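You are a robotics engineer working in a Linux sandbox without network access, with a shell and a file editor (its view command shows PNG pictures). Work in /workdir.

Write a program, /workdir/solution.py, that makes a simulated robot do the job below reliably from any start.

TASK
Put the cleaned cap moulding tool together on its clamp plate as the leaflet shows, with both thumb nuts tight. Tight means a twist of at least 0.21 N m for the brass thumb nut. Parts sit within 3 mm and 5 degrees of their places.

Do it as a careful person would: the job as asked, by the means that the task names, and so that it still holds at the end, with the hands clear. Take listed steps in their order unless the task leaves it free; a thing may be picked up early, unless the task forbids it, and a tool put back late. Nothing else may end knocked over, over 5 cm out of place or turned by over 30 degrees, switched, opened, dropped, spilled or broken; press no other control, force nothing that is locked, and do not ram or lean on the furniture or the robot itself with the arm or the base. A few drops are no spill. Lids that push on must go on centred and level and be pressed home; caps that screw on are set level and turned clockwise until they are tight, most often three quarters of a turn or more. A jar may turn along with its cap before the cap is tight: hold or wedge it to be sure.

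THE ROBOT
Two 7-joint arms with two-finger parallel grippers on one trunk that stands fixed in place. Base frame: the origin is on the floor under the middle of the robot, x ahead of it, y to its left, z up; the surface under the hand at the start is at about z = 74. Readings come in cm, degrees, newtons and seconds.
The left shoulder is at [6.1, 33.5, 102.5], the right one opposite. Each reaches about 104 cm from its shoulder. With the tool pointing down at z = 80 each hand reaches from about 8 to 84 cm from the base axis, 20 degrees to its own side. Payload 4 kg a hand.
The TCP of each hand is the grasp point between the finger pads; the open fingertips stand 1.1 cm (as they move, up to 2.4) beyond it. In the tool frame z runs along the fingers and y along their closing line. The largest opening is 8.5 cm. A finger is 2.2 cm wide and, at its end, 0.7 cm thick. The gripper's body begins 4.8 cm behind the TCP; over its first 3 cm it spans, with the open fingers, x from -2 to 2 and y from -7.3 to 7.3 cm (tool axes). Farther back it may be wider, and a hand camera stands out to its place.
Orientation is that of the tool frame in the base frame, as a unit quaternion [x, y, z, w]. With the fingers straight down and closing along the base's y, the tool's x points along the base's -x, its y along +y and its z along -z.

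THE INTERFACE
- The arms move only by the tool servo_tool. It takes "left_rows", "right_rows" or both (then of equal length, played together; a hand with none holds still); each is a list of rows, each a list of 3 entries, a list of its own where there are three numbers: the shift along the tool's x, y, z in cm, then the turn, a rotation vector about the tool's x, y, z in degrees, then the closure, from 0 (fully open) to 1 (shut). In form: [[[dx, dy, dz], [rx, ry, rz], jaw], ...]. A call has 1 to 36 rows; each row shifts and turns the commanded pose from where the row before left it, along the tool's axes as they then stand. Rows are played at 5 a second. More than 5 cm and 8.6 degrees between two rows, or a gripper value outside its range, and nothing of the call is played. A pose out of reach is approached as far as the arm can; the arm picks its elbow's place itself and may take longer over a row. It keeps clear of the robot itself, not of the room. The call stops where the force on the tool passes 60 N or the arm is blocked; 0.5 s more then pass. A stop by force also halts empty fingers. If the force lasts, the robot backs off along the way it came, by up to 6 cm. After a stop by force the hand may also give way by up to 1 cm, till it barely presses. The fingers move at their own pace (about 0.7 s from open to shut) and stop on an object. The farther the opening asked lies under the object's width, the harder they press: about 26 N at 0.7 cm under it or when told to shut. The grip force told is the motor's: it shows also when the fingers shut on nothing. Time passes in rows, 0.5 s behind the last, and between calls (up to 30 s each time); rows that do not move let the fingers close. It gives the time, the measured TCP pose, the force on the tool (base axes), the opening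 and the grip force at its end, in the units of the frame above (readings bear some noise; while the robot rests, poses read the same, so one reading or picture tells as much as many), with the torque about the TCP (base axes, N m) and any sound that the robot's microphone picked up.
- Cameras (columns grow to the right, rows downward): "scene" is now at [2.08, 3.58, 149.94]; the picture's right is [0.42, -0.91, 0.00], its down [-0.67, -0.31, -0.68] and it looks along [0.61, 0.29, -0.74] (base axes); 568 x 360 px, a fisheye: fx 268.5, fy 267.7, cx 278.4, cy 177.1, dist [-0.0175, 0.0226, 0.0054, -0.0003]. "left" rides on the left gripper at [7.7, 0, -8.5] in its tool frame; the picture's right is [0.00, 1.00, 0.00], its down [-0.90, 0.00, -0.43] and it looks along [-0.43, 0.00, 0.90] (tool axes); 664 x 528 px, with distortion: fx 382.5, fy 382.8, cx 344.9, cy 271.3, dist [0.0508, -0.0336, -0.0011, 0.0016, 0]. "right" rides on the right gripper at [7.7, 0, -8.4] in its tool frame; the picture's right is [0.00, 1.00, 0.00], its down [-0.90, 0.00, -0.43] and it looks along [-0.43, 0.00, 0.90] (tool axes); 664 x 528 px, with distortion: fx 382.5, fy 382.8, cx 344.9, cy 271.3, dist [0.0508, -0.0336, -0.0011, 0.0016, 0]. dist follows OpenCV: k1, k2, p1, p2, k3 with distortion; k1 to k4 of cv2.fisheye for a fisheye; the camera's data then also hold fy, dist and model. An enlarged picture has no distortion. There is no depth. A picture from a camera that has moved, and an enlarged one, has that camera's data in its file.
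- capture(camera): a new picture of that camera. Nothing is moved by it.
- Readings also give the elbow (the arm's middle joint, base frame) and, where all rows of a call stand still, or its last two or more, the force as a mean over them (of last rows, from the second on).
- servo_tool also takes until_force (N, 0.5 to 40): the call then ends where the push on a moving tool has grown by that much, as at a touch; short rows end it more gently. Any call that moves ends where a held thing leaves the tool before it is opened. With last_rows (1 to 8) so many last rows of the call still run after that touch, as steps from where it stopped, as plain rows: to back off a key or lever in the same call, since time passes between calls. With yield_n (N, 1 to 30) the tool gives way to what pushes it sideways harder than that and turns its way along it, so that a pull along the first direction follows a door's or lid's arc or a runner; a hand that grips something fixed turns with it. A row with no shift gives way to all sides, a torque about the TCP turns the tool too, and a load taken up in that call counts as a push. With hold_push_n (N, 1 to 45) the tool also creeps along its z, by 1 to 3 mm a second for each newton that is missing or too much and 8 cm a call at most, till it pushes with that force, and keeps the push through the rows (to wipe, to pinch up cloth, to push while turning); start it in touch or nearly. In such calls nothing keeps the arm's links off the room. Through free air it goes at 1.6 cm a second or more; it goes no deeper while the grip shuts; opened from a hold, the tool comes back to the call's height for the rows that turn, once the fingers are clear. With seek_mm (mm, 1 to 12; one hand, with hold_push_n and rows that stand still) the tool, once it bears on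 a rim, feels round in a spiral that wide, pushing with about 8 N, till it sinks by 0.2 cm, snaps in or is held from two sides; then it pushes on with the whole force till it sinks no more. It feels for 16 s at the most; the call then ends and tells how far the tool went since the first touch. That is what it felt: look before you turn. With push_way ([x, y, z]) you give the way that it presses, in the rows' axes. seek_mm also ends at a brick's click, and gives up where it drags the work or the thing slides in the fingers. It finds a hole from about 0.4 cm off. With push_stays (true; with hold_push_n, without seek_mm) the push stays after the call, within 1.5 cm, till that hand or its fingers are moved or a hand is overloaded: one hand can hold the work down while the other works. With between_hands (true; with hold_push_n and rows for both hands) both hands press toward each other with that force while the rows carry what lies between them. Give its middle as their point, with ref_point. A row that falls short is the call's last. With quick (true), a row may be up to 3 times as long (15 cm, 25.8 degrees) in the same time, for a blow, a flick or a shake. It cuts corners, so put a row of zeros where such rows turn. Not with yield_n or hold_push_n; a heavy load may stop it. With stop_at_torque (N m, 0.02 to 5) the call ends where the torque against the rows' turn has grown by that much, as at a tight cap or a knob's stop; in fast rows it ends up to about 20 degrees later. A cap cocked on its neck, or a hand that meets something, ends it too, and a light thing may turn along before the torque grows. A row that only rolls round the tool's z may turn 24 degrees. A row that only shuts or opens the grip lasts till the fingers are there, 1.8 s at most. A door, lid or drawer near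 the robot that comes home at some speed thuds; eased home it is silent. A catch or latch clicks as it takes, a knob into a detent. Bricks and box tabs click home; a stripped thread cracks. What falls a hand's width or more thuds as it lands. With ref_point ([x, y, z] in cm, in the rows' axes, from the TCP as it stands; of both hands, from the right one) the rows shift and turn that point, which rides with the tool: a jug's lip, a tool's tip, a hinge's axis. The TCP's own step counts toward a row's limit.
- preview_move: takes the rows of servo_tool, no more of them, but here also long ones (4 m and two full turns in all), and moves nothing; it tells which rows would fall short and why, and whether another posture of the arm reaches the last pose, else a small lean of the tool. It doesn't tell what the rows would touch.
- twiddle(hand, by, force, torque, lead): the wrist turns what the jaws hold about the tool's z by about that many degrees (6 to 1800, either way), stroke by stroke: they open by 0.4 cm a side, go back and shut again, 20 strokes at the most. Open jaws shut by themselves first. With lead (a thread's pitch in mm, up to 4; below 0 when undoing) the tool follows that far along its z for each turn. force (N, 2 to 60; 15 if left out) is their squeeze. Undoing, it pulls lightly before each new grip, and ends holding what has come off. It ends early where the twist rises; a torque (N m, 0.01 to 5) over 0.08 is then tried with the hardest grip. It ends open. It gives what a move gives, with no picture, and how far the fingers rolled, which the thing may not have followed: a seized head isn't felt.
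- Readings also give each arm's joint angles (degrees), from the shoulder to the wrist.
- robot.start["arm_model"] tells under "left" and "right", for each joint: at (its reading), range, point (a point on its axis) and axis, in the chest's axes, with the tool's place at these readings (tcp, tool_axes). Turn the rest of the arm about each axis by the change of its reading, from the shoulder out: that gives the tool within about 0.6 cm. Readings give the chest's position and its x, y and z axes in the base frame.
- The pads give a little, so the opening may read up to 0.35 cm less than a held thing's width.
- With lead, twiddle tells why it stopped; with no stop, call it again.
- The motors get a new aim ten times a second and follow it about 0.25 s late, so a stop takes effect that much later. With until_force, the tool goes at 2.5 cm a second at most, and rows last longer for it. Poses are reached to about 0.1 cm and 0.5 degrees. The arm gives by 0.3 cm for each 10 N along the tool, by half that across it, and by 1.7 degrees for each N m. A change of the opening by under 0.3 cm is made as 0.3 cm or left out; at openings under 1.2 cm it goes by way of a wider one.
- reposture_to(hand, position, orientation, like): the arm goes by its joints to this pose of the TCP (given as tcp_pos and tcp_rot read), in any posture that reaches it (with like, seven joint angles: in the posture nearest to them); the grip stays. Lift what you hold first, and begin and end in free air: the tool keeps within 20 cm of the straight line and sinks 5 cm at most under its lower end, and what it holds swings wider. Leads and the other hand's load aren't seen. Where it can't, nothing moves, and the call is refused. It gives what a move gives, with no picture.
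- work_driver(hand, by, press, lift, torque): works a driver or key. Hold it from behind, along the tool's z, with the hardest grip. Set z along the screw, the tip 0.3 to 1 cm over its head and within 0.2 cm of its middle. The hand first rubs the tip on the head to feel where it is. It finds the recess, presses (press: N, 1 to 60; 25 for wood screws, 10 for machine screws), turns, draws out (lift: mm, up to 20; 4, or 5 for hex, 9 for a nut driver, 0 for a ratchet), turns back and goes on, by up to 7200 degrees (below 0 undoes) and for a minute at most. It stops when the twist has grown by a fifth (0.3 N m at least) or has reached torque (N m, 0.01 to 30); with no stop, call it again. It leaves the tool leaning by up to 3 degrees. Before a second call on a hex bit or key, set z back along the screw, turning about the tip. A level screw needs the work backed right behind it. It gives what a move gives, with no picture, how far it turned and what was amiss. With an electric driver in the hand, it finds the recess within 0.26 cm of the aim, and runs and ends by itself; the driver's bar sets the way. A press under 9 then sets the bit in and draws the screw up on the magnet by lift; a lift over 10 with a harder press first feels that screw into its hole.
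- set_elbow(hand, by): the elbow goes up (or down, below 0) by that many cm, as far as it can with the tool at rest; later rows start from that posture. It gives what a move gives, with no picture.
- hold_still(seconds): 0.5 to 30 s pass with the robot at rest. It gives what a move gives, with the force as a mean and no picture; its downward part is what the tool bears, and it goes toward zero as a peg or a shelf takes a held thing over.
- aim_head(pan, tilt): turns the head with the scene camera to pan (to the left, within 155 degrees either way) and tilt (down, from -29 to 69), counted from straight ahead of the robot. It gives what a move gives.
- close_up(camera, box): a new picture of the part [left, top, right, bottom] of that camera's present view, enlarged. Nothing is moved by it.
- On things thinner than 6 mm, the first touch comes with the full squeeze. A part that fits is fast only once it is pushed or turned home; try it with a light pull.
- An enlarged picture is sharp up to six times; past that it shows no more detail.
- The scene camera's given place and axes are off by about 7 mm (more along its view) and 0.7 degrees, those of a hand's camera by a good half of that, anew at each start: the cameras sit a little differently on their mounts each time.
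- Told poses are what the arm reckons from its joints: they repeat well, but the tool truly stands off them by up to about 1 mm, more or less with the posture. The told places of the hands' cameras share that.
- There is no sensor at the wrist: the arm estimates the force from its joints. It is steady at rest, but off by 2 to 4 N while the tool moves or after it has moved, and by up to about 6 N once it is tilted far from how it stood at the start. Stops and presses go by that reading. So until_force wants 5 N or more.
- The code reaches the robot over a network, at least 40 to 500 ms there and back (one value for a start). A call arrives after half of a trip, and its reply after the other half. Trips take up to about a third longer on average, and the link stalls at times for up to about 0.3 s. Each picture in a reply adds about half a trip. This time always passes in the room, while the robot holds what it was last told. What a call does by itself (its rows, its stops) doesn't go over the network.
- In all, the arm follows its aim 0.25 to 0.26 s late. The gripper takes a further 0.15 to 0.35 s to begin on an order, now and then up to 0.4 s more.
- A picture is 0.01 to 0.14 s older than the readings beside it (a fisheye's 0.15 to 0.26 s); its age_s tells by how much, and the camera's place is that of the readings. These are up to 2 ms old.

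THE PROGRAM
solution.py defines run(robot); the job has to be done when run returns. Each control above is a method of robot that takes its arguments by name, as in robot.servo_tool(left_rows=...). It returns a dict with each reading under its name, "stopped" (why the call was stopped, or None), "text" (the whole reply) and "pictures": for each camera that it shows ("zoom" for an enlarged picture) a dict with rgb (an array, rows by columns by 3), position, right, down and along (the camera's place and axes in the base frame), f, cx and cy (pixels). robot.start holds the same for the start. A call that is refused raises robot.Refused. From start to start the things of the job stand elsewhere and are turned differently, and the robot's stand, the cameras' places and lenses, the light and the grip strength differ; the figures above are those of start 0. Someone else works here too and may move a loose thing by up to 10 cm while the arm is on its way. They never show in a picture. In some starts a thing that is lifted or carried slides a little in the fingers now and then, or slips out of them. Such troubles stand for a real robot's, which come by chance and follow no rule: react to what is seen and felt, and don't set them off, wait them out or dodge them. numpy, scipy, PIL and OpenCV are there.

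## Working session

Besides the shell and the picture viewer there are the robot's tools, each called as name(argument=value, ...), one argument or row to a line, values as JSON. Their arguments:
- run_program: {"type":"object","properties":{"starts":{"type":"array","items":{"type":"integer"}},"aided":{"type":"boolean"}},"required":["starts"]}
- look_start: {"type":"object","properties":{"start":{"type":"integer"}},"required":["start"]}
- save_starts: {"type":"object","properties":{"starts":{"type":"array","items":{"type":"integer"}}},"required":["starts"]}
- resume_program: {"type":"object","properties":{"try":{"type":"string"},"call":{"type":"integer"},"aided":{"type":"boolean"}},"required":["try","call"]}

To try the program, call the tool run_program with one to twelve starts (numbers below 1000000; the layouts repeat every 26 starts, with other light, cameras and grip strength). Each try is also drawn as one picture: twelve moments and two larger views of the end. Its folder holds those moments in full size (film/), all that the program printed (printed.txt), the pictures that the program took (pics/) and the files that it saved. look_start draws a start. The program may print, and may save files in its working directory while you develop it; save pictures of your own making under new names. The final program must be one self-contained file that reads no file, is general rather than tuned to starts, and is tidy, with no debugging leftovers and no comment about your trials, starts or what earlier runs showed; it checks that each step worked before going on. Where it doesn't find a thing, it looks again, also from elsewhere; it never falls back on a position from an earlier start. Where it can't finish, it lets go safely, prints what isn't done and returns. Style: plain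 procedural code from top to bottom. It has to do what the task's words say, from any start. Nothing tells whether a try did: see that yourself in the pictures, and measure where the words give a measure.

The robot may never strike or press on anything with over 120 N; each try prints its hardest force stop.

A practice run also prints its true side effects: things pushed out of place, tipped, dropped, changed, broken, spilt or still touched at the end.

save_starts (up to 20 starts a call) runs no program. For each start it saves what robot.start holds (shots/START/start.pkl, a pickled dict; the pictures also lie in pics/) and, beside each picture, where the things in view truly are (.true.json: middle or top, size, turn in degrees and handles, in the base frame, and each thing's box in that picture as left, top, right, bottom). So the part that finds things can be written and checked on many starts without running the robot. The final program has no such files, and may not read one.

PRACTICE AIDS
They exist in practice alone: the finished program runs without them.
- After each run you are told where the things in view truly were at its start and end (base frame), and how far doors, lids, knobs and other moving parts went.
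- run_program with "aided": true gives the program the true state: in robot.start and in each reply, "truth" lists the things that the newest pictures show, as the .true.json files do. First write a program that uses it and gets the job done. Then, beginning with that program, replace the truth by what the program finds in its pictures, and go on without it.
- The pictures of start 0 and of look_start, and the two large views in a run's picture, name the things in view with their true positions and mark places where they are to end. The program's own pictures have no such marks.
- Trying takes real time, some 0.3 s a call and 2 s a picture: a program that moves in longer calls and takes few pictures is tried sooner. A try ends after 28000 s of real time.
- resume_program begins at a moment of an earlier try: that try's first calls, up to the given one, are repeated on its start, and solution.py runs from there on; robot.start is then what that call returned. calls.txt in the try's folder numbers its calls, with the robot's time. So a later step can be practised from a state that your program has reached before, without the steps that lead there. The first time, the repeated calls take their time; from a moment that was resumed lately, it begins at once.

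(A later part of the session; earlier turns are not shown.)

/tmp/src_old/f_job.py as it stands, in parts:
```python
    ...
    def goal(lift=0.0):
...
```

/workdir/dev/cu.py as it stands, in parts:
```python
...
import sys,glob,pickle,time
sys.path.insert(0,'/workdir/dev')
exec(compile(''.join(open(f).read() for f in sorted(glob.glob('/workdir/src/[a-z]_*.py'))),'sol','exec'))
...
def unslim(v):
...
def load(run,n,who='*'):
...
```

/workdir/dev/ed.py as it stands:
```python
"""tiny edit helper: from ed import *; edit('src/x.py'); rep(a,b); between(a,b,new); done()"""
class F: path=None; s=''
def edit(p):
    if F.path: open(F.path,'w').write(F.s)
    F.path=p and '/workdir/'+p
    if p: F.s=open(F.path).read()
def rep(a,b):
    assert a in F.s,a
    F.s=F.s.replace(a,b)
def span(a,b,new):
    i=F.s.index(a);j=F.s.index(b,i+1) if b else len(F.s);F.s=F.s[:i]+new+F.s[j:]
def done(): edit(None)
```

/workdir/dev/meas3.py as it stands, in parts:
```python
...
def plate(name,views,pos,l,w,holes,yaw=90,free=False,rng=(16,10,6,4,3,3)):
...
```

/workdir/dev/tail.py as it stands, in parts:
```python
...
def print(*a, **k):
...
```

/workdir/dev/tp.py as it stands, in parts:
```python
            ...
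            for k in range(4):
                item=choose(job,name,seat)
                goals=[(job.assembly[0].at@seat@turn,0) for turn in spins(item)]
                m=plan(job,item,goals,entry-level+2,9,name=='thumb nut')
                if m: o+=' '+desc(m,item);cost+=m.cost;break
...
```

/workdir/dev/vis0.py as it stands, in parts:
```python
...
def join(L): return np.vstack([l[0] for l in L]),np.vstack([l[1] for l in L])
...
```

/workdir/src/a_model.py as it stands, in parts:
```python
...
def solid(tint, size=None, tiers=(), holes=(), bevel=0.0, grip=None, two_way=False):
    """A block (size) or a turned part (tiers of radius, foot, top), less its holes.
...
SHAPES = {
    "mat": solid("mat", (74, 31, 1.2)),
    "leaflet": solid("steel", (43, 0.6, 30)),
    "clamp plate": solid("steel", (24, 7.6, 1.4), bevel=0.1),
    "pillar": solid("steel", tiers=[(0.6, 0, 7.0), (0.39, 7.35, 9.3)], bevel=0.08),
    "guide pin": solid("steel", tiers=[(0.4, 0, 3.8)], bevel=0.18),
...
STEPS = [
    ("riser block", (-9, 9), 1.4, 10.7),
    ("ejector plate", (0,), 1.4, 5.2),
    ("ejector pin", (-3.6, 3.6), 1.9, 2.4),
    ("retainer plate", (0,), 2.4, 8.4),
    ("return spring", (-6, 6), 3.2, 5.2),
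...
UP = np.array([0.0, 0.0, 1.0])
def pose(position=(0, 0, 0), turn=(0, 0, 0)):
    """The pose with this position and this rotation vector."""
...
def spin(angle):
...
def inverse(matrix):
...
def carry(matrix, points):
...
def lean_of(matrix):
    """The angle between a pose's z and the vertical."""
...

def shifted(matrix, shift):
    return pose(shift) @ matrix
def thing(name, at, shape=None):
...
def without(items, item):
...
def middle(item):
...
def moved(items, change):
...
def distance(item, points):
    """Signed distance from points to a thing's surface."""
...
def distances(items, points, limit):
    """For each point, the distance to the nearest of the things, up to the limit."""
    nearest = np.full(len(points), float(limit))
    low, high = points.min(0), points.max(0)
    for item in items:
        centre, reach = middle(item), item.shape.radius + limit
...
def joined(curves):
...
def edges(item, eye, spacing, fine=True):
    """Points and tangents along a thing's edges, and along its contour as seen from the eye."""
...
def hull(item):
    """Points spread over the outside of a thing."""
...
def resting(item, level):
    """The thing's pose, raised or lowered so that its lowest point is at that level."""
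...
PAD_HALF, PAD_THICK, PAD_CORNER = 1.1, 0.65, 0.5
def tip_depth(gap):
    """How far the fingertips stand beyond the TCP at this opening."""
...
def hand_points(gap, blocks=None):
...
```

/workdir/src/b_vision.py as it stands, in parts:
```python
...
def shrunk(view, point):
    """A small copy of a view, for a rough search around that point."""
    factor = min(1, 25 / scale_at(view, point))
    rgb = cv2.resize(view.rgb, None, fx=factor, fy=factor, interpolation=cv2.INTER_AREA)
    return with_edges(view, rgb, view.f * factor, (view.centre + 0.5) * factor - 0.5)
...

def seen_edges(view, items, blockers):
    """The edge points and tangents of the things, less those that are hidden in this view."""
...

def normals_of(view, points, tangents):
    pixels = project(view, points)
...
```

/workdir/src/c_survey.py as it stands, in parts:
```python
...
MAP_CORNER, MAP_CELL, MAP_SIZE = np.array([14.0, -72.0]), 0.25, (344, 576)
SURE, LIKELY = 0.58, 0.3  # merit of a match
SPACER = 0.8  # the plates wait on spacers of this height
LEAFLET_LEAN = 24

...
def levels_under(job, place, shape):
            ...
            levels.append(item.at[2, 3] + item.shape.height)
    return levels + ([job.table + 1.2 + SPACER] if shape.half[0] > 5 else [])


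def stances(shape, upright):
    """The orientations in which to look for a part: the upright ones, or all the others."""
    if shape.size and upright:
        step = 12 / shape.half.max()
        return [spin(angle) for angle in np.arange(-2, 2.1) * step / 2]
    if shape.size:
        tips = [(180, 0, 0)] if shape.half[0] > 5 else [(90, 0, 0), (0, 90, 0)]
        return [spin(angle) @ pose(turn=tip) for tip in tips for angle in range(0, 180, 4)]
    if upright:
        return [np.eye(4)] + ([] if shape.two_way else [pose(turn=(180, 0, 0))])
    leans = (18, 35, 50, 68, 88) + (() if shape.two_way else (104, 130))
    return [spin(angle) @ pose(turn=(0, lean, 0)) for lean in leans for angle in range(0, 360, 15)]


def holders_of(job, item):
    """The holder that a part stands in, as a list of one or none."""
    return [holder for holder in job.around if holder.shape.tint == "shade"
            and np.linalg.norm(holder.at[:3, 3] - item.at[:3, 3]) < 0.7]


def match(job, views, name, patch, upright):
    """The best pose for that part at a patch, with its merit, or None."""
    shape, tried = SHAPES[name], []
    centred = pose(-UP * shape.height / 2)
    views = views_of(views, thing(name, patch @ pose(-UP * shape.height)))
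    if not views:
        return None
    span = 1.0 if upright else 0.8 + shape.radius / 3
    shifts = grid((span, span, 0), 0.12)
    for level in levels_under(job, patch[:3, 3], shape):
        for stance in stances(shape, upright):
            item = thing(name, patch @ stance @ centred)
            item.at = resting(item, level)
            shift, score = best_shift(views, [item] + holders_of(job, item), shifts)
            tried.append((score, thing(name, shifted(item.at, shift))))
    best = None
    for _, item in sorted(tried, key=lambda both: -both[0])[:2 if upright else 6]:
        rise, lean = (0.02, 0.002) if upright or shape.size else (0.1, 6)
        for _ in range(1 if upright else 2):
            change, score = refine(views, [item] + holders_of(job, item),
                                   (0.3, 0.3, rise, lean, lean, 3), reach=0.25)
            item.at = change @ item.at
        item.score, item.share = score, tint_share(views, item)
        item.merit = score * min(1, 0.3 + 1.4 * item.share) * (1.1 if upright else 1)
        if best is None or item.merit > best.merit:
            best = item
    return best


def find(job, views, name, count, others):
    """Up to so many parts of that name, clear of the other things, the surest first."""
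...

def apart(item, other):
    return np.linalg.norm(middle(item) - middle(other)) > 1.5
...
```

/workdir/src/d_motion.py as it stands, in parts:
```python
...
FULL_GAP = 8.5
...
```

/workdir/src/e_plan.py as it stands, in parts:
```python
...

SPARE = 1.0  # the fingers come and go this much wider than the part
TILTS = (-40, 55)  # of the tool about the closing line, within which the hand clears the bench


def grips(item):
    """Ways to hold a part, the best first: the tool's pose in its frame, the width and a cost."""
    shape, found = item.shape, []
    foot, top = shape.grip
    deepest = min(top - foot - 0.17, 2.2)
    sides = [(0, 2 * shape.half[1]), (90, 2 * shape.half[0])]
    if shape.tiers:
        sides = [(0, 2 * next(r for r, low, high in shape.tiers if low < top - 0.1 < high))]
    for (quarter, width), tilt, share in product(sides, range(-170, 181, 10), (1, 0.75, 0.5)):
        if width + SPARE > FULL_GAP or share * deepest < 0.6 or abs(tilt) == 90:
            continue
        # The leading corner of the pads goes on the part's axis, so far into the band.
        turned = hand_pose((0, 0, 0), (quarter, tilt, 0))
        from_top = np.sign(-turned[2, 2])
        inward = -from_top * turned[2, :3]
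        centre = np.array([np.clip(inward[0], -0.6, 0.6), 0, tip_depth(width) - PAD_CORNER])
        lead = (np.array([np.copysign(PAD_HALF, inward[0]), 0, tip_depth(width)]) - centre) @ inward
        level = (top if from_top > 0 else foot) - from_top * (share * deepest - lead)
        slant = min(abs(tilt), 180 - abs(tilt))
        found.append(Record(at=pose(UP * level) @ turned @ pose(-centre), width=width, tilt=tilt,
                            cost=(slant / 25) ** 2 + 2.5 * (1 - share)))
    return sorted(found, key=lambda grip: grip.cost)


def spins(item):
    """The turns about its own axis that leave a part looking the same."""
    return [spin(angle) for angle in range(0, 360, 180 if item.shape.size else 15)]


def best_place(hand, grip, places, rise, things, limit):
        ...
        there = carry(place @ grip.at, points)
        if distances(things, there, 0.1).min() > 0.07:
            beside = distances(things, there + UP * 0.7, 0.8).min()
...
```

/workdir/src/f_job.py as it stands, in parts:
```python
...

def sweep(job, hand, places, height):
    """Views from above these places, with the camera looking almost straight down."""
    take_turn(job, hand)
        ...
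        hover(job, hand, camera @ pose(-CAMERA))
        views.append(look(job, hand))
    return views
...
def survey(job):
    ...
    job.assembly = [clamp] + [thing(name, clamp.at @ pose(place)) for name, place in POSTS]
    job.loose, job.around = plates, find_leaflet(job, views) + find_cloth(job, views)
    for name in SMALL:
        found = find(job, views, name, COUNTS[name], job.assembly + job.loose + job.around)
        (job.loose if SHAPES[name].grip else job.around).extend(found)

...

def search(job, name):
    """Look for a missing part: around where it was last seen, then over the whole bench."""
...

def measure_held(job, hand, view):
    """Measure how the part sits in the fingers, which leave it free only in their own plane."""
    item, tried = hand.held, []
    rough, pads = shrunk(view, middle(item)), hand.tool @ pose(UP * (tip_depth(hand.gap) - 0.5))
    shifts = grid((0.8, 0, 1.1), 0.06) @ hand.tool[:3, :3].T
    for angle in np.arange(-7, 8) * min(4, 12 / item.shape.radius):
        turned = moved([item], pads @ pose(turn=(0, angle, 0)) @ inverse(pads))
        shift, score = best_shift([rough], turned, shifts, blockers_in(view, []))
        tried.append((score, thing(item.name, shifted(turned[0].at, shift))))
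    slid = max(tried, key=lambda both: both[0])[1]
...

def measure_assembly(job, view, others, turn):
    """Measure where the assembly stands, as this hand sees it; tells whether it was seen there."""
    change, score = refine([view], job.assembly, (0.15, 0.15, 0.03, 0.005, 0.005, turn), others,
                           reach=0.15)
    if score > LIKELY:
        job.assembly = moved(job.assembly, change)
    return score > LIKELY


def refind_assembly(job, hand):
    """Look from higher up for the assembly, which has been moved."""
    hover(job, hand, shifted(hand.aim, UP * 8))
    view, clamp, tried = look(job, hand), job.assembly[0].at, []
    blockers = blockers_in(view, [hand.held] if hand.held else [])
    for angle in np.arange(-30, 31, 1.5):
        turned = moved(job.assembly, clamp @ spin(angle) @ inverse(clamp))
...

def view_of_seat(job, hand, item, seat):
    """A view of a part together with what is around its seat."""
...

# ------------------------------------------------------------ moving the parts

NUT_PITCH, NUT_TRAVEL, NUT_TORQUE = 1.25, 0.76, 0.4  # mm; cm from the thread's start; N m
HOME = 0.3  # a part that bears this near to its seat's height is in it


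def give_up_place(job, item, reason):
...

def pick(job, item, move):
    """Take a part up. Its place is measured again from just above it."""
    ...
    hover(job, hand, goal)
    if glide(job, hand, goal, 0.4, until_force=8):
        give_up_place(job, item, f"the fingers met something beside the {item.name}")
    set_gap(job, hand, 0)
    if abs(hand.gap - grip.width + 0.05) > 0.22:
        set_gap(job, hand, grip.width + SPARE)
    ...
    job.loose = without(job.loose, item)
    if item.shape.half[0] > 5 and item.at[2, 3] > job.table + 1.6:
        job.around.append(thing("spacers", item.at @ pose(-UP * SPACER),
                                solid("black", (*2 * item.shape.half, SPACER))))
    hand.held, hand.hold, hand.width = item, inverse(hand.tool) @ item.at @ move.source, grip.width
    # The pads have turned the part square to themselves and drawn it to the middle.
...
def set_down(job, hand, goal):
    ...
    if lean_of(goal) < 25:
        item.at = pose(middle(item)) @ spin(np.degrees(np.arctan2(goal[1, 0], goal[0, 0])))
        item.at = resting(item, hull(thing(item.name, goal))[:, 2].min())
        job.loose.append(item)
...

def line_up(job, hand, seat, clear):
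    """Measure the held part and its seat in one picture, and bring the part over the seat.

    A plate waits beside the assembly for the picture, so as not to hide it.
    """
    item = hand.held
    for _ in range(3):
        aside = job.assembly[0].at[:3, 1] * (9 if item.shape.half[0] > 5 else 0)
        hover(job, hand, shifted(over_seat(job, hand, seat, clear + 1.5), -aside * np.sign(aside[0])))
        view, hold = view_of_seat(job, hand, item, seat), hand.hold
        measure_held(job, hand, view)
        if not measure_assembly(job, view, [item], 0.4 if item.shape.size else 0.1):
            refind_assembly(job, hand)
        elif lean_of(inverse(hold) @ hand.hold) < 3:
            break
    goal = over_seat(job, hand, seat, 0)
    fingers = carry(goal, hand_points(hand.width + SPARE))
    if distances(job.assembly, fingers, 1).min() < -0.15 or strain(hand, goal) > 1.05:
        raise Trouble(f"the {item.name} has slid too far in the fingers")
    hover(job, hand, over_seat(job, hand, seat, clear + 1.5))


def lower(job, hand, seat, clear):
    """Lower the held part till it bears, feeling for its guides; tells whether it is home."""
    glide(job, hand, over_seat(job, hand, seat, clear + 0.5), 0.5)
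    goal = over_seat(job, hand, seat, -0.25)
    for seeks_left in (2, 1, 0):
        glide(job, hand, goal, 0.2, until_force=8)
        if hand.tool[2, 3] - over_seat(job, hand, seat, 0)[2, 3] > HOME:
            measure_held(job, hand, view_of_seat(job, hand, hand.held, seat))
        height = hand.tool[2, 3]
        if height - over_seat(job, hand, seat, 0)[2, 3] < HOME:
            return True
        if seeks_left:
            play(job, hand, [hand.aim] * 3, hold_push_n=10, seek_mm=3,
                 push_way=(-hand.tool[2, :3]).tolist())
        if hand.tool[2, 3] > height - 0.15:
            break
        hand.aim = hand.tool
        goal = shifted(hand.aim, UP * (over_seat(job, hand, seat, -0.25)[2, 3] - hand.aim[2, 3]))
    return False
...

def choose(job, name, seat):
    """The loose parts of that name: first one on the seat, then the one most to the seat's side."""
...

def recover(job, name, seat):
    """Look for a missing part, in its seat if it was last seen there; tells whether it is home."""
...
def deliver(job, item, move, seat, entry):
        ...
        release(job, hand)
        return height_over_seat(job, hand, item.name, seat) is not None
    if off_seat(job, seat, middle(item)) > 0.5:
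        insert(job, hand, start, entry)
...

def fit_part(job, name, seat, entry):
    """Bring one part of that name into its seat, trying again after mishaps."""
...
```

```bash
cd /workdir; cat > /tmp/e.py <<'E'
import sys;sys.path.insert(0,'/workdir/dev')
from ed import *
edit('src/a_model.py')
rep('''    "clamp plate": solid(''','''    "rib": solid("mat", (0.6, 3.6, 0.8)),
    "clamp plate": solid(''')
edit('src/b_vision.py')
rep('''    factor = min(1, 25 / scale_at(view, point))
''','''    factor = 25 / scale_at(view, point)
    if factor >= 1:
        return view
''')
edit('src/c_survey.py')
rep('''SURE, LIKELY = 0.58, 0.3  # merit of a match
SPACER = 0.8  # the plates wait on spacers of this height
''','''SURE, LIKELY = 0.58, 0.3  # merit of a match from afar
SEEN = 0.37  # agreement with the edges in a close view
''')
rep('''    return levels + ([job.table + 1.2 + SPACER] if shape.half[0] > 5 else [])
''','''    on_ribs = job.table + job.mat.shape.height + SHAPES["rib"].height
    return levels + [on_ribs] * is_plate(shape)


def is_plate(shape):
    return bool(shape.half[0] > 5)


def ribs_under(job, plate):
    """The two ribs of the mat on which a plate waits, if it does."""
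    level, x = job.table + job.mat.shape.height, 4.8 if plate.shape.half[0] < 8 else 6.0
    ribs = [thing("rib", plate.at @ pose((side * x, 0, level - plate.at[2, 3]))) for side in (-1, 1)]
    return ribs if plate.at[2, 3] > level + 0.4 else []
''')
span('def stances(','def holders_of','''def stances(shape, upright):
    """The orientations in which to look for a part: the upright ones, or all the others."""
    if shape.size:
        headings = [spin(step * 6 / shape.half.max()) for step in range(-2, 3)]
        if upright:
            return headings
        leans = [pose(turn=(roll, pitch / shape.half[0], 0))
                 for roll, pitch in product((-18, -8, 0, 8, 18), (-30, 0, 30))]
        tips = [] if is_plate(shape) else [pose(turn=(90, 0, 0)), pose(turn=(0, 90, 0))]
        return ([heading @ lean for heading in headings for lean in leans]
                + [spin(angle) @ tip for tip in tips for angle in range(0, 180, 4)])
    if upright:
        return [np.eye(4)] + ([] if shape.two_way else [pose(turn=(180, 0, 0))])
    leans = (15, 32, 50, 70, 90) + (() if shape.two_way else (108, 130, 150, 165))
    return [spin(angle) @ pose(turn=(0, lean, 0)) for lean in leans
            for angle in range(0, 360, 15 if shape.radius < 2.5 else 8)]


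''')
span('def match(','def find(','''def match(job, views, name, patch, upright):
    """The best pose for that part at a patch, with its score by edges and its merit, or None."""
    shape, tried = SHAPES[name], []
    centred = pose(-UP * shape.height / 2)
    views = views_of(views, thing(name, patch @ centred @ centred))
    if not views:
        return None
    rough = [shrunk(view, patch[:3, 3]) for view in views]
    span = 1.0 if upright else 0.8 + min(shape.radius, 4) / 3
    shifts = grid((span, span, 0), 0.12)
    for level in levels_under(job, patch[:3, 3], shape):
        for stance in stances(shape, upright):
            item = thing(name, patch @ stance @ centred)
            item.at = resting(item, level)
            shift, score = best_shift(rough, [item] + holders_of(job, item), shifts)
            tried.append((score, thing(name, shifted(item.at, shift))))
    fits = [item for _, item in sorted(tried, key=lambda both: -both[0])[:2 if upright else 6]]
    rise, lean = (0.02, 0.002) if upright else (0.1, 6)
    for item in fits:
        for reach in (0.25,) if upright else (0.25, 0.2):
            change, item.score = refine(views, [item] + holders_of(job, item),
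                                        (0.3, 0.3, rise, lean, lean, 3), reach=reach)
            item.at = change @ item.at
        item.merit = item.score * min(1, 0.3 + 1.4 * tint_share(rough, item)) * (1 + 0.1 * upright)
    return max(fits, key=lambda item: item.merit)


''')
edit('src/e_plan.py')
span('SPARE =','def spins','''SPARE = 1.0  # the fingers come and go this much wider than the part
OVERREACH = 0.5  # where there is room, they go this far past a narrow band for a safer hold
TILTS = (-40, 55)  # of the tool about the closing line, within which the hand clears the bench


def grips(item):
    """Ways to hold a part, the best first: the tool's pose in its frame, the width and a cost."""
    shape, found = item.shape, []
    foot, top = shape.grip
    band = min(top - foot - 0.03, 2.0)
    depths = [band + OVERREACH] * (band < 1.2) + [band - less for less in (0, 0.2, 0.5, 0.9)]
    sides = [(0, 2 * shape.half[1]), (90, 2 * shape.half[0])]
    if shape.tiers:
        sides = [(0, 2 * next(r for r, low, high in shape.tiers if low < top - 0.1 < high))]
    for (quarter, width), tilt, depth in product(sides, range(-170, 181, 10), depths):
        if width + SPARE > FULL_GAP or depth < 0.55 or abs(tilt) == 90:
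            continue
        # The leading corner of the pads goes on the part's axis, so far into the band.
        turned = hand_pose((0, 0, 0), (quarter, tilt, 0))
        from_top = np.sign(-turned[2, 2])
        inward = -from_top * turned[2, :3]
        centre = np.array([np.clip(inward[0], -0.6, 0.6), 0, tip_depth(width) - PAD_CORNER])
        lead = (np.array([np.copysign(PAD_HALF, inward[0]), 0, tip_depth(width)]) - centre) @ inward
        level = (top if from_top > 0 else foot) - from_top * (depth - lead)
        contact = depth - lead + PAD_CORNER / np.abs(inward).max()
        slant = min(abs(tilt), 180 - abs(tilt))
        found.append(Record(at=pose(UP * level) @ turned @ pose(-centre), width=width, tilt=tilt,
                            cost=(slant / 25) ** 2 + 4 * (1 - contact / depths[0])))
    return sorted(found, key=lambda grip: grip.cost)


''')
rep('''        if distances(things, there, 0.1).min() > 0.07:''','''        if distances(things, there + UP * 0.1, 0.1).min() > 0.03:''')
edit('src/f_job.py')
rep('''def sweep(job, hand, places, height):
    """Views from above these places, with the camera looking almost straight down."""''','''def sweep(job, hand, places, height, points=None):
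    """Views almost straight down from above these places, enlarged around the points if given."""''')
rep('views.append(look(job, hand))','views.append(look(job, hand, points))')
rep('''    job.loose, job.around = plates, find_leaflet(job, views) + find_cloth(job, views)
''','''    job.loose, job.around = plates, find_leaflet(job, views) + find_cloth(job, views)
    job.around += [rib for plate in plates for rib in ribs_under(job, plate)]
''')
span('def search(','def measure_held','''def known(job):
    return job.assembly + job.loose + job.around


def inspect(job, name, patch):
    """Look closely at a patch from four places; gives the part of that name there, or None."""
    corners = patch[:3, 3] + grid((1, 1, 0), 1) * (SHAPES[name].radius + 1.5)
    views = sweep(job, *places_around(job, patch[:3, 3]), patch[2, 3] - job.table + 22, corners)
    fits = [match(job, views, name, patch, upright) for upright in (True, False)]
    fits = [item for item in fits if item and item.score > SEEN and stands_free(item, known(job))]
    return max(fits, key=lambda item: item.merit, default=None)


def guesses(job, views, name):
    """Patches where a missing part may lie: where it matches, else where its colour shows."""
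    found = find(job, views, name, 2, known(job))
    return ([pose(middle(item)) @ heading_of(item.at) for item in found]
            + candidates(job, views, name, 2, known(job)))


def search(job, name):
    """Look for a missing part: around where it was last seen, then over the whole bench."""
    sweeps = [lambda: sweep_bench(job, 50, 66, 7), lambda: sweep_bench(job, 36, 58, 14)]
    if name in job.last_seen:
        sweeps.insert(0, lambda: sweep(job, *places_around(job, job.last_seen[name]), 27))
    views, tried = [], []
    for more in sweeps:
        views += more()
        for patch in guesses(job, views, name):
            if all(np.linalg.norm(patch[:2, 3] - other[:2, 3]) > 1 for other in tried):
                tried.append(patch)
                item = inspect(job, name, patch)
                if item:
                    job.loose.append(item)
                    return


# ---------------------------------------------------- measuring from close by


def locate(job, hand, item):
    """Measure where a loose part lies and which way up; tells whether it is still there."""
    holders, others = holders_of(job, item), without(job.assembly + job.loose, item)
    view = look(job, hand, np.vstack([hull(item) + (0.7, 0.7, 0), hull(item) - (0.7, 0.7, 0)]))
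    rough, shape, fits = shrunk(view, middle(item)), item.shape, []
    level = abs(item.at[2, 2]) > 0.998
    lean = 0.1 if level else 3
    slack = (0.2, 0.2, 0.02 + lean / 50, lean, lean, 2 if shape.size or not level else 0.01)
    ways = [item.at]
    if level and shape.tiers and not shape.two_way and not holders:
        ways.append(item.at @ pose(UP * shape.height, (180, 0, 0)))
    for at in ways:
        group = [thing(item.name, at)] + holders
        shift, _ = best_shift([rough], group, grid((0.7, 0.7, 0), 0.06), blockers_in(view, others))
        change, score = refine([view], moved(group, pose(shift)), slack, others)
        fits.append((score, change @ shifted(at, shift)))
    score, item.at = max(fits, key=lambda fit: fit[0])
    return score > SEEN


''')
rep('''    """Measure how the part sits in the fingers, which leave it free only in their own plane."""
    item, tried = hand.held, []
''','''    """Measure how the part sits in the fingers, which leave it free only in their own plane.

    A spring has no level rim to measure by, so it is taken to sit as it was gripped.
    """
    item, tried = hand.held, []
    if item.name == "return spring":
        return
''')
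span('def measure_assembly','def refind_assembly','''def measure_assembly(job, view, others, turn):
    """Measure where the assembly stands, as this hand sees it; tells whether it was seen there."""
    rough, fits = shrunk(view, middle(job.assembly[-1])), []
    shift, _ = best_shift([rough], job.assembly, grid((0.5, 0.5, 0), 0.04), blockers_in(view, others))
    for start in (np.eye(4), pose(shift)):
        change, score = refine([view], moved(job.assembly, start),
                               (0.15, 0.15, 0.03, 0.005, 0.005, turn), others, reach=0.15)
        fits.append((score, change @ start))
    score, change = max(fits, key=lambda fit: fit[0])
    if score > LIKELY:
        job.assembly = moved(job.assembly, change)
    return score > LIKELY


''')
span('def view_of_seat','# ------------------------------------------------------------ moving the parts','''def view_of_seat(job, hand, item, seat, highest=0.0):
    """A view of a part, also if it stands so much higher, together with what is around its seat."""
    around = carry(job.assembly[0].at @ seat, grid((2.6, 2.6, 0), 2.5))
    part = [hull(item) + UP * height for height in (-0.5, highest + 0.5)]
    return look(job, hand, np.vstack(part + [around]))


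def height_over_seat(job, hand, name, seat, highest=0.0):
    """How high such a part is seen over that seat, up to the highest, or None if none is seen."""
    item = thing(name, job.assembly[0].at @ seat)
    view = view_of_seat(job, hand, item, seat, highest)
    measure_assembly(job, view, [item], 0.1)
    home, fits = job.assembly[0].at @ seat, []
    for height in np.arange(0, highest + 0.01, 0.15):
        raised = thing(name, shifted(home, UP * height))
        change, score = refine([view], [raised], (0.02, 0.02, 0.04, 0.2, 0.2, 0.2), job.assembly, 0.12)
        fits.append((score, (change @ raised.at - home)[2, 3]))
    score, height = max(fits)
    return height if score > SEATED else None


def check_seat(job, name, seat, highest):
    """Look at a seat from above, if need be from two sides; gives height_over_seat."""
    point = middle(thing(name, job.assembly[0].at @ seat)) + UP * highest
    hand = places_around(job, point)[0]
    take_turn(job, hand)
    set_gap(job, hand, FULL_GAP)
    for yaw in (90, 135):
        hover(job, hand, hand_pose(point, (yaw * hand.side, 15, 0)) @ pose(-8 * UP))
        height = height_over_seat(job, hand, name, seat, highest)
        if height is not None:
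            return height
    return None


''')
rep('''def pick(job, item, move):''','''def descend(job, hand, goal):
    """Bring open fingers down to the goal; tells whether they got there, or all but."""
    for step in (0.4, 0.2):
        glide(job, hand, goal, step, until_force=8)
        if np.linalg.norm(hand.tool[:3, 3] - goal[:3, 3]) < 0.3:
            return True
    return False


def pick(job, item, move):''')
rep('''    if glide(job, hand, goal, 0.4, until_force=8):
        give''','''    if not descend(job, hand, goal):
        give''')
rep('''abs(hand.gap - grip.width + 0.05) > 0.22:''','''not -0.38 < hand.gap - grip.width < 0.15:''')
span('''    if item.shape.half[0] > 5 and item.at[2, 3] > job.table + 1.6:''','''    hand.held, hand.hold, hand.width = item''','')
rep('''        item.at = pose(middle(item)) @ spin(np.degrees(np.arctan2(goal[1, 0], goal[0, 0])))
''','''        item.at = pose(middle(item)) @ heading_of(goal)
''')
span('def line_up','def choose','''def line_up(job, hand, seat, clear):
    """Measure the held part and its seat in one picture, and bring the part over the seat.

    A plate waits beside the assembly for the picture, so as not to hide it.
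    """
    item = hand.held
    for _ in range(3):
        aside = job.assembly[0].at[:3, 1] * 9 * is_plate(item.shape)
        hover(job, hand, shifted(over_seat(job, hand, seat, clear + 1.5), -aside * np.sign(aside[0])))
        view, hold = view_of_seat(job, hand, item, seat), hand.hold
        measure_held(job, hand, view)
        if not measure_assembly(job, view, [item], 0.4 if item.shape.size else 0.1):
            refind_assembly(job, hand)
        elif lean_of(inverse(hold) @ hand.hold) < 3:
            break
    hover(job, hand, over_seat(job, hand, seat, clear + 1.5))


def lowest_hold(job, hand, seat, clear):
    """The part's pose at which the fingertips come down on the plates; from there it slides home."""
    plates = [item for item in job.assembly if item.shape.size]
    for height in np.arange(0, min(0.85, clear - 0.3), 0.1):
        tool = over_seat(job, hand, seat, height + 0.1)
        if distances(plates, carry(tool, hand_points(hand.width, 4)), 1).min() > 0.02:
            room = distances(job.assembly, carry(tool, hand_points(hand.width + SPARE)), 1).min()
            if room > -0.15 and strain(hand, tool) < 1.05:
                return shifted(seat, UP * height)
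    raise Trouble(f"the {hand.held.name} has slid too far in the fingers")


def height_left(job, hand, seat):
    return hand.tool[2, 3] - over_seat(job, hand, seat, 0)[2, 3]


def press_down(job, hand, seat, step, force):
    """Go straight down until the held part bears."""
    way = over_seat(job, hand, seat, -0.25)[2, 3] - hand.aim[2, 3]
    glide(job, hand, shifted(hand.aim, UP * way), step, until_force=force)


def lower(job, hand, seat, clear):
    """Lower the held part till it bears, feeling for its guides; tells whether it is home."""
    near = 0.9 if hand.held.name == "return spring" else HOME
    glide(job, hand, over_seat(job, hand, seat, clear + 0.5), 0.5)
    press_down(job, hand, seat, 0.2, 8)
    for seeks_left in (2, 1, 0):
        if height_left(job, hand, seat) > near:
            press_down(job, hand, seat, 0.12, 10)
        if height_left(job, hand, seat) > near:
            measure_held(job, hand, view_of_seat(job, hand, hand.held, seat))
        height = height_left(job, hand, seat)
        if height <= near:
            return True
        if seeks_left:
            play(job, hand, [hand.aim] * 3, hold_push_n=10, seek_mm=3,
                 push_way=(-hand.tool[2, :3]).tolist())
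            hand.aim = hand.tool
        if height_left(job, hand, seat) > height - 0.15:
            break
    return False


def insert(job, hand, seat, entry):
    """Bring the held part into its seat, which is a pose on the clamp plate."""
    for _ in range(3):
        line_up(job, hand, seat, entry - seat[2, 3])
        lowest = lowest_hold(job, hand, seat, entry - seat[2, 3])
        if lower(job, hand, lowest, entry - lowest[2, 3]):
            return
    raise Trouble(f"the {hand.held.name} did not go home")


def screw_down(job, hand, seat):
    """Turn the nut that sits on its thread till it is down on the plate and takes the torque."""
    job.last_seen["thumb nut"], hand.held = middle(hand.held), None
    for _ in range(8):
        stopped = read(job, job.robot.twiddle(hand=hand.name, by=1800, force=20, lead=NUT_PITCH,
                                              torque=NUT_TORQUE))
        hand.aim, hand.jaw = hand.tool, 1 - hand.gap / FULL_GAP
        if stopped:
            hover(job, hand, hand.aim @ pose(-5 * UP))
            height = height_over_seat(job, hand, "thumb nut", seat, 1.8)
            if height is None:
                raise Trouble("the thumb nut is not seen on its stud")
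            if height < HOME and "torque" in stopped:
                return
        place = carry(job.assembly[0].at @ seat, UP * (NUT_TRAVEL + tip_depth(hand.width)))
        descend(job, hand, shifted(hand.aim, place - hand.aim[:3, 3]))
    raise Trouble("the thumb nut did not come tight")


''')
span('def recover','def fit_part','''def recover(job, name, seat, entry):
    """Look for a missing part, over its seat if it was last seen there; tells whether it is home."""
    if name in job.last_seen and off_seat(job, seat, job.last_seen[name]) < 4:
        height = check_seat(job, name, seat, entry - seat[2, 3])
        if height is not None:
            if height < HOME and name != "thumb nut":
                return True
            job.loose.append(thing(name, shifted(job.assembly[0].at @ seat, UP * height)))
            return False
    search(job, name)
    return False


def deliver(job, item, move, seat, entry):
    """Pick a part up and fit it; tells whether it is then seen in its seat."""
    hand, turned = move.hand, seat @ heading_of(inverse(move.frame) @ move.goal)
    pick(job, item, move)
    if item.name != "thumb nut":
        insert(job, hand, turned, entry)
        release(job, hand)
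        height = height_over_seat(job, hand, item.name, seat, 0.6)
        return height is not None and height < HOME
    if off_seat(job, seat, middle(item)) > 0.5:
        insert(job, hand, shifted(turned, UP * NUT_TRAVEL), entry)
    screw_down(job, hand, seat)
    return True


def advance(job, name, seat, entry):
    """Take a part of that name to its seat, or else to a handier place; tells if it is home."""
    missing = sum(item.name == name for item in job.loose + job.assembly) < COUNTS[name]
    if missing and recover(job, name, seat, entry):
        return True
    parts, nut, guide = choose(job, name, seat), name == "thumb nut", entry - seat[2, 3]
    if not parts:
        raise Trouble(f"no {name} was found")
    heights = [(NUT_TRAVEL, 0)] if nut else [(0, 0)] + [(OVERREACH, 0.5)] * bool(guide > 1)
    goals = [(job.assembly[0].at @ shifted(seat, UP * height) @ turn, cost)
             for height, cost in heights for turn in spins(parts[0])]
    for item in parts:
        move = plan(job, item, goals, guide + 2, 11, nut)
        if move:
            return deliver(job, item, move, seat, entry)
        move = plan_relay(job, item)
        if move:
            pick(job, item, move)
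            set_down(job, move.hand, move.goal)
            return False
    give_up_place(job, parts[0], f"no grip was found for the {name}")


''')
rep('job.assembly + job.loose + job.around)\n        (job.loose','known(job))\n        (job.loose')
edit('src/c_survey.py')
rep('SEEN = 0.37  # agreement with the edges in a close view','SEEN, SEATED = 0.37, 0.45  # agreement with the edges in a close view, on the bench and in a seat')
span('def find(','def apart','''def candidates(job, views, name, count, others):
    """So many patches on the bench where such a part may lie, clear of the other things."""
    shape = SHAPES[name]
    level = job.table + 1.1 + shape.height * (0.5 if shape.tint == "shade" else 0.9)
    found = [pose((*holder.at[:2, 3], level)) for holder in job.around
             if (name, holder.name) == ("ejector pin", "pin holder")]
    found += [patch for patch in patches(views, shape, level, count + 8, others)
              if cv2.pointPolygonTest(job.bench, patch[:2, 3].tolist(), False) > 0]
    return [patch for patch in found if is_vacant(patch, shape, others)][:count]


def is_vacant(patch, shape, others):
    return distances(others, carry(patch, [(0, 0, -0.3), (0, 0, -shape.height / 2)]), 1).max() > 0.35


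def stands_free(item, others):
    return distances(others, hull(item), 1).min() > -0.25


def find(job, views, name, count, others):
    """Up to so many parts of that name, clear of the other things, the surest first."""
    shape, found = SHAPES[name], []
    places = candidates(job, views, name, 3 * count + 8, others)
    for upright in (True, False) if shape.grip else (True,):
        tries = len(places) if upright else count + 2
        for patch in places:
            sure = [item for item in found if item.merit > SURE]
            if len(sure) < count and tries and is_vacant(patch, shape, sure):
                tries -= 1
                item = match(job, views, name, patch, upright)
                if item and item.merit > LIKELY and stands_free(item, others):
                    found = [other for other in found if other.merit > item.merit or apart(item, other)]
                    found += [item] * all(apart(item, other) for other in found)
    return sorted(found, key=lambda item: -item.merit)[:count]


''')
edit('src/a_model.py')
rep('''def shifted(matrix, shift):''','''def heading_of(matrix):
    """The turn about the vertical that points x the same way as this pose does."""
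    return spin(np.degrees(np.arctan2(matrix[1, 0], matrix[0, 0])))


def shifted(matrix, shift):''')
done()
E
python /tmp/e.py; cat > /tmp/t.py <<'E'
import sys;sys.path.insert(0,'/workdir/dev')
from cu import *
import collections
D=collections.defaultdict(list)
for f in sorted(glob.glob('/workdir/runs/014*/fit_*measure_assembly.pkl')):
    d=pickle.load(open(f,'rb'));v=unslim(d['view']);A=[thing(*a) for a in d['items']];B=[thing(*a) for a in d['blockers']]
    job=Record(assembly=A);name=B[0].name
    ok=measure_assembly(job,v,B,.1)
    _,seats,level,entry=[s for s in STEPS if s[0]==name][0]
    x=min(seats,key=lambda x:np.linalg.norm((carry(A[0].at,(x,0,0))-middle(B[0]))[:2]))
    home=job.assembly[0].at@pose((x,0,level));fits=[]
    for h in np.arange(0,min(entry-level,3)+.01,.15):
        fits.append((refine([v],[thing(name,shifted(home,UP*h))],(0.02,0.02,0.04,0.2,0.2,0.2),job.assembly+B,.12)[1],h))
    q=refine([v],job.assembly,(.01,)*6,B)[1]
    D[name].append('%d:%d/%d@%.1f'%(100*q,100*fits[0][0],100*max(fits)[0],max(fits)[1]))
for n in D: print('%-15s'%n,' '.join(D[n]))
E
OMP_NUM_THREADS=1 python /tmp/t.py
```

```text
riser block     77:-4/13@1.1 65:10/14@2.1 54:3/11@2.4 63:-1/9@1.9 54:2/7@2.9 71:0/10@0.4 69:-1/7@2.7 60:0/6@2.4
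ejector plate   69:6/22@0.8 70:2/20@0.8 71:5/19@0.6 69:1/17@0.8
ejector pin     69:29/30@0.1 73:31/31@0.0 58:18/20@0.1 76:35/38@0.1 63:31/35@0.4 64:14/16@0.1 72:17/17@0.0 69:17/21@0.1 73:18/20@0.4
retainer plate  63:49/49@0.0 67:44/44@0.0 63:51/51@0.1 64:39/41@0.3 65:39/39@0.0
return spring   70:0/0@0.0 69:13/15@0.1 75:3/3@0.0 66:11/20@1.9 73:43/58@1.1 75:-4/-3@1.8 75:-7/0@1.3 71:-15/-3@1.5 58:6/8@1.5 66:5/6@0.1 66:6/6@0.0 53:10/10@0.0 52:8/8@0.0
core plate      59:0/2@1.5 59:0/2@3.0 49:0/1@1.3 54:4/4@0.1
core insert     51:15/20@0.8 64:22/33@0.9 35:5/40@1.2 74:27/33@0.9 51:10/13@0.8 69:33/47@0.9 70:32/39@0.9 71:19/29@0.9 64:47/51@0.1
stripper ring   43:16/16@0.0 57:13/13@0.0 60:8/10@0.1 68:14/18@0.3 54:10/11@0.1 55:17/17@0.0 59:27/34@0.3 40:28/31@0.4 46:38/41@0.1
cavity plate    56:28/28@0.0 45:25/25@0.0 44:24/24@0.0 58:23/23@0.0
sprue bush      77:-2/27@1.8 70:0/39@1.8 59:9/32@1.6
cavity insert   67:19/28@1.1 62:14/20@0.9 72:46/49@1.1 64:14/21@0.9 71:9/23@0.9 69:15/29@1.1 69:14/30@0.9 68:12/22@0.9
locating ring   57:9/15@1.5
thumb nut       70:2/5@0.1 60:6/7@0.3
```

```bash
cd /workdir; cat > /tmp/t.py <<'E'
import sys;sys.path.insert(0,'/workdir/dev')
from cu import *
import collections
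def covered(v,A,item,B):
    P,T=seen_edges(v,A,blockers_in(v,B))
    eye=camera_of(v)[:3,3];rays=eye-P;rays/=np.linalg.norm(rays,axis=1)[:,None]
    probes=(P[:,None]+rays[:,None]*np.geomspace(.06,12,40)[:,None]).reshape(-1,3)
    hid=(distance(item,probes)<-.05).reshape(len(P),-1).any(1)
    return quality([v],[(P[hid],T[hid])],np.eye(4)),hid.sum()
D=collections.defaultdict(list)
for kind in ('measure_assembly','height_over_seat'):
  for f in sorted(glob.glob('/workdir/runs/014*/fit_*%s.pkl'%kind)):
    d=pickle.load(open(f,'rb'));v=unslim(d['view']);A=[thing(*a) for a in d['items']];B=[thing(*a) for a in d['blockers']]
    if kind!='measure_assembly': A,B=B,A
    job=Record(assembly=A);name=B[0].name
    ok=measure_assembly(job,v,B,.1)
    _,seats,level,entry=[s for s in STEPS if s[0]==name][0]
    x=min(seats,key=lambda x:np.linalg.norm((carry(A[0].at,(x,0,0))-middle(B[0]))[:2]))
    home=job.assembly[0].at@pose((x,0,level));fits=[]
    if kind!='measure_assembly': B=[]
    for h in np.arange(0,min(entry-level,2)+.01,.15):
        it=thing(name,shifted(home,UP*h));ch,q=refine([v],[it],(0.02,0.02,0.04,0.2,0.2,0.2),job.assembly+B,.12)
        fits.append((q,(ch@it.at-home)[2,3],ch@it.at))
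    q,h,at=max(fits,key=lambda f:f[0]);c,n=covered(v,job.assembly,thing(name,at),B)
    t=tint_share([shrunk(v,at[:3,3])],thing(name,at))
    if q>.3 or not B: D[kind[0]+' '+name].append('%d-%d(%d)t%d@%.2f'%(100*q,100*c,n,100*t,h))
for n in D: print('%-15s'%n,' '.join(D[n]))
E
OMP_NUM_THREADS=1 python /tmp/t.py
```

```text
m ejector pin   30-2(4)t0@0.12 31-2(1)t13@-0.02 38-11(3)t0@0.14 35-11(4)t15@0.40
m retainer plate 49-72(118)t0@0.01 44-76(115)t0@0.00 51-76(125)t0@0.07 41-70(126)t0@0.27 39-72(122)t0@0.02
m core insert   33-22(17)t30@0.84 40-1(16)t3@1.24 33-19(15)t20@0.87 47-33(16)t88@0.85 39-23(13)t28@0.84 51-0(3)t17@0.21
m cavity insert 49-0(0)t97@1.07 30-27(26)t83@0.91
m return spring 58-0(0)t71@1.06
m sprue bush    39-9(5)t1@1.82 32--1(4)t29@1.62
m stripper ring 34-41(19)t23@0.28 31-36(21)t18@0.44 41-39(19)t24@0.14
h riser block   83--4(101)t91@-0.06 87--3(99)t91@-0.09 86-3(74)t89@-0.05 87--9(100)t92@-0.10 91-0(69)t90@-0.02 87--6(100)t91@-0.09 84-0(73)t89@-0.10 86-1(73)t90@-0.04
h ejector plate 85--2(22)t97@0.16 84--5(22)t99@0.15 82-0(20)t99@0.15 78--7(19)t90@-0.01
h ejector pin   76-13(7)t28@-0.04 82-0(2)t73@-0.05 78--10(9)t21@0.04 79-0(4)t73@0.02 79--10(5)t28@0.02 76-7(9)t42@-0.01 81--5(6)t42@0.04 83--3(5)t50@-0.05 77--11(4)t61@-0.02
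h retainer plate 88-3(140)t96@0.11 84-5(149)t95@0.06 88-2(145)t95@0.10 81-4(155)t97@0.07
h return spring 66--12(6)t67@-0.02 86-14(2)t97@0.19 58-3(9)t74@-0.03 86-0(0)t98@0.27 65--13(3)t50@0.00 85-14(2)t98@0.26 77-3(12)t98@-0.03 72--1(14)t98@0.12
h core plate    81-3(492)t98@-0.01 79-1(489)t94@-0.06 81-0(515)t99@0.03 77-0(463)t99@-0.01
h core insert   85--4(26)t75@-0.01 76--5(23)t73@-0.01 82-4(23)t29@-0.03 71-1(22)t49@-0.01 80--5(25)t82@-0.03 81-5(22)t91@-0.03 76-9(25)t61@-0.01 88-5(26)t56@-0.02
h stripper ring 80-19(21)t66@-0.05 75-6(20)t67@-0.04 69-5(17)t66@0.09 65-27(27)t78@-0.02 65-11(23)t69@0.10 80-9(23)t66@-0.06 88-44(40)t76@-0.03 86-35(39)t87@0.19
h cavity plate  90-1(278)t81@0.02 90-0(291)t76@0.01 90-1(236)t82@0.07 87-1(302)t67@0.11
h sprue bush    77-0(15)t68@0.03 78-9(17)t98@0.05 84-6(18)t99@0.12
h cavity insert 86-1(132)t99@0.00 74-1(126)t98@-0.05 76-1(116)t99@-0.04 4-72(147)t7@0.47 7-57(130)t16@1.06 81-2(118)t98@0.01
h locating ring 78-2(6)t91@0.02
h thumb nut     58-0(24)t97@0.01 71-0(29)t6@0.05 65-1(26)t84@0.09 62-4(26)t98@0.06 54-0(25)t97@0.08 73-0(30)t28@0.06 63-0(30)t97@0.10
```

```bash
cd /workdir; cat > /tmp/e.py <<'E'
import sys;sys.path.insert(0,'/workdir/dev')
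from ed import *
edit('src/b_vision.py')
span('def seen_edges','def normals_of','''def hidden(view, points, things):
    """For each point, whether one of the things hides it in this view."""
    rays = camera_of(view)[:3, 3] - points
    rays /= np.linalg.norm(rays, axis=1)[:, None]
    probes = points[:, None] + rays[:, None] * np.geomspace(0.06, 12, 40)[:, None]
    return (distances(things, probes.reshape(-1, 3), 0.1) < -0.012).reshape(-1, 40).any(1)


def seen_edges(view, items, blockers):
    """The edge points and tangents of the things, less those that are hidden in this view."""
    eye = camera_of(view)[:3, 3]
    scale = scale_at(view, middle(items[0]))
    spacing = max(0.1, 4 / scale, items[0].shape.radius / 30)
    points, tangents = joined([edges(item, eye, spacing, item.shape.bevel * scale > 4)
                               for item in items])
    keep = in_frame(view, project(view, points))
    keep[keep] = ~hidden(view, points[keep], items + blockers)
    return points[keep], tangents[keep]


''')
edit('src/a_model.py')
rep('''    low, high = points.min(0), points.max(0)
''','''    low, high = points.min(0, initial=np.inf), points.max(0, initial=-np.inf)
''')
edit('src/c_survey.py')
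rep('SEEN, SEATED = 0.37, 0.45  # agreement with the edges in a close view, on the bench and in a seat','SEEN = 0.38  # agreement with the edges in a close view')
edit('src/f_job.py')
span('def height_over_seat','def check_seat','''def height_over_seat(job, hand, name, seat, highest=0.0):
    """How high such a part is seen over that seat, up to the highest, or None if none is seen.

    Edges of the assembly that show where the part would hide them count against it.
    """
    item = thing(name, job.assembly[0].at @ seat)
    view = view_of_seat(job, hand, item, seat, highest)
    measure_assembly(job, view, [item], 0.1)
    home, fits = job.assembly[0].at @ seat, []
    for height in np.arange(0, highest + 0.01, 0.15):
        item.at = shifted(home, UP * height)
        change, score = refine([view], [item], (0.02, 0.02, 0.04, 0.2, 0.2, 0.2), job.assembly, 0.12)
        fits.append((score, change @ item.at))
    score, item.at = max(fits, key=lambda fit: fit[0])
    points, tangents = seen_edges(view, job.assembly, blockers_in(view, []))
    behind = hidden(view, points, [item])
    score -= quality([view], [(points[behind], tangents[behind])], np.eye(4)) / 2
    return item.at[2, 3] - home[2, 3] if score > SEEN else None


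''')
rep('(yaw * hand.side, 15, 0)) @ pose(-8 * UP))','(yaw * hand.side, 0, 0)) @ pose(-8 * UP))')
rep('''        height = height_over_seat(job, hand, item.name, seat, 0.6)
        return height is not None and height < HOME
''','''        return height_over_seat(job, hand, item.name, seat) is not None
''')
rep('''HOME = 0.3  # a part that bears this near to its seat's height is in it

''','''

def is_home(name, height):
    """Whether a part so high over its seat counts as in it. A spring falls home along its pin."""
    return height < (0.9 if name == "return spring" else 0.3)

''')
span('def lower(','def insert','''def lower(job, hand, seat, clear):
    """Lower the held part till it bears, feeling for its guides; tells whether it is home."""
    item = hand.held
    glide(job, hand, over_seat(job, hand, seat, clear + 0.5), 0.5)
    press_down(job, hand, seat, 0.2, 8)
    for seeks_left in (2, 1, 0):
        if not is_home(item.name, height_left(job, hand, seat)):
            press_down(job, hand, seat, 0.12, 10)
        if not is_home(item.name, height_left(job, hand, seat)):
            measure_held(job, hand, view_of_seat(job, hand, item, seat))
        height = height_left(job, hand, seat)
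        if is_home(item.name, height):
            return True
        if seeks_left:
            play(job, hand, [hand.aim] * 3, hold_push_n=10, seek_mm=3,
                 push_way=(-hand.tool[2, :3]).tolist())
            hand.aim = hand.tool
        if height_left(job, hand, seat) > height - 0.15:
            break
    return False


''')
rep('if height < HOME and "torque" in stopped','if is_home("thumb nut", height) and "torque" in stopped')
rep('if height < HOME and name != "thumb nut"','if is_home(name, height) and name != "thumb nut"')
edit('dev/tp.py')
rep("item=choose(job,name,seat)\n","item=choose(job,name,seat)[0]\n")
rep("goals=[(job.assembly[0].at@seat@turn,0) for turn in spins(item)]","goals=[(job.assembly[0].at@shifted(seat,UP*h)@turn,c) for h,c in ([(.76,0)] if name=='thumb nut' else [(0,0)]+[(.5,.5)]*(entry-level>1)) for turn in spins(item)]")
rep("entry-level+2,9,","entry-level+2,11,")
done()
E
python /tmp/e.py; rm -f /tmp/job*.pkl; export OMP_NUM_THREADS=1; (python dev/tp.py "[0,1,2,3,12]" 3.9 > /tmp/o1 2>&1 &  python dev/tp.py "[4,5,6,15]" 3.9 > /tmp/o2 2>&1; wait); cat /tmp/o1 /tmp/o2 | cut -c1-220
```

```text
start 0
  total 7s
start 1
  stripper ring   0.8s [ 82.1 -23.1  74.4]  r c4.0(g2.7) y-314 t-20>y-15 t-20
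  cavity insert   3.1s [50.6 -8.2 76.1]  RELAY r c5.6(g4.1) y-89 t-40>y-30 t50 to [41.  -1.5 75.6] lean 89; r c0.8(g0.0) y-89 t0>y-90 t0
  cavity insert   0.3s [40.2 -1.  75.6]  r c5.0(g4.1) y-30 t-40>y-90 t50
  thumb nut       1.1s [52.2 -9.  75.8]  RELAY r c0.1(g0.0) y-89 t0>y-90 t0 to [52.2 -9.  75.1] lean 0; l c0.0(g0.0) y89 t0>y89 t0
  total 11s
start 2
  total 8s
start 3
  stripper ring   0.4s [ 78.3 -24.5  75.2]  r c8.5(g5.6) y-172 t5>y-90 t50
  thumb nut       0.8s [ 53.4 -21.8  75.8]  RELAY r c6.2(g4.1) y-164 t-1>y-90 t-40 to [52.2 -8.9 75.2] lean 10; r c0.1(g0.0) y-90 t0>y-90 t0
  total 7s
start 12
  stripper ring   1.2s [ 67.9 -14.9  75.6]  RELAY r c10.1(g7.5) y-183 t9>y-45 t50 to [52.3 -4.  75.3] lean 9; r c2.7(g2.0) y-90 t10>y-104 t10
  total 5s
start 4
  thumb nut       0.8s [45.2  1.  74.7]  RELAY r c0.1(g0.0) y-89 t0>y-90 t0 to [45.2  1.  73.9] lean 0; l c0.5(g0.0) y89 t0>y89 t0
  total 10s
start 5
  total 6s
start 6
  stripper ring   0.6s [ 67.9 -34.6  75.2]  r c4.3(g3.4) y-91 t21>y-44 t-30
  thumb nut       0.8s [52.2 -9.  75.8]  RELAY r c0.1(g0.0) y-90 t0>y-89 t0 to [52.2 -9.  75.1] lean 0; l c0.0(g0.0) y90 t0>y90 t0
  total 7s
start 15
  cavity insert   2.6s [ 52.8 -20.1  76.1]  RELAY l c4.9(g4.1) y-15 t-40>y225 t50 to [51.5 -9.7 76.7] lean 90; r c0.9(g0.0) y-89 t0>y-89 t0
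  cavity insert   10.4s [52.2 -9.  76.7]  NO PLAN
  thumb nut       0.6s [52.2 -9.  75.8]  RELAY r c0.2(g0.0) y-89 t0>y-89 t0 to [52.2 -9.  75.1] lean 0; l c0.0(g0.0) y90 t0>y90 t0
  total 19s
```

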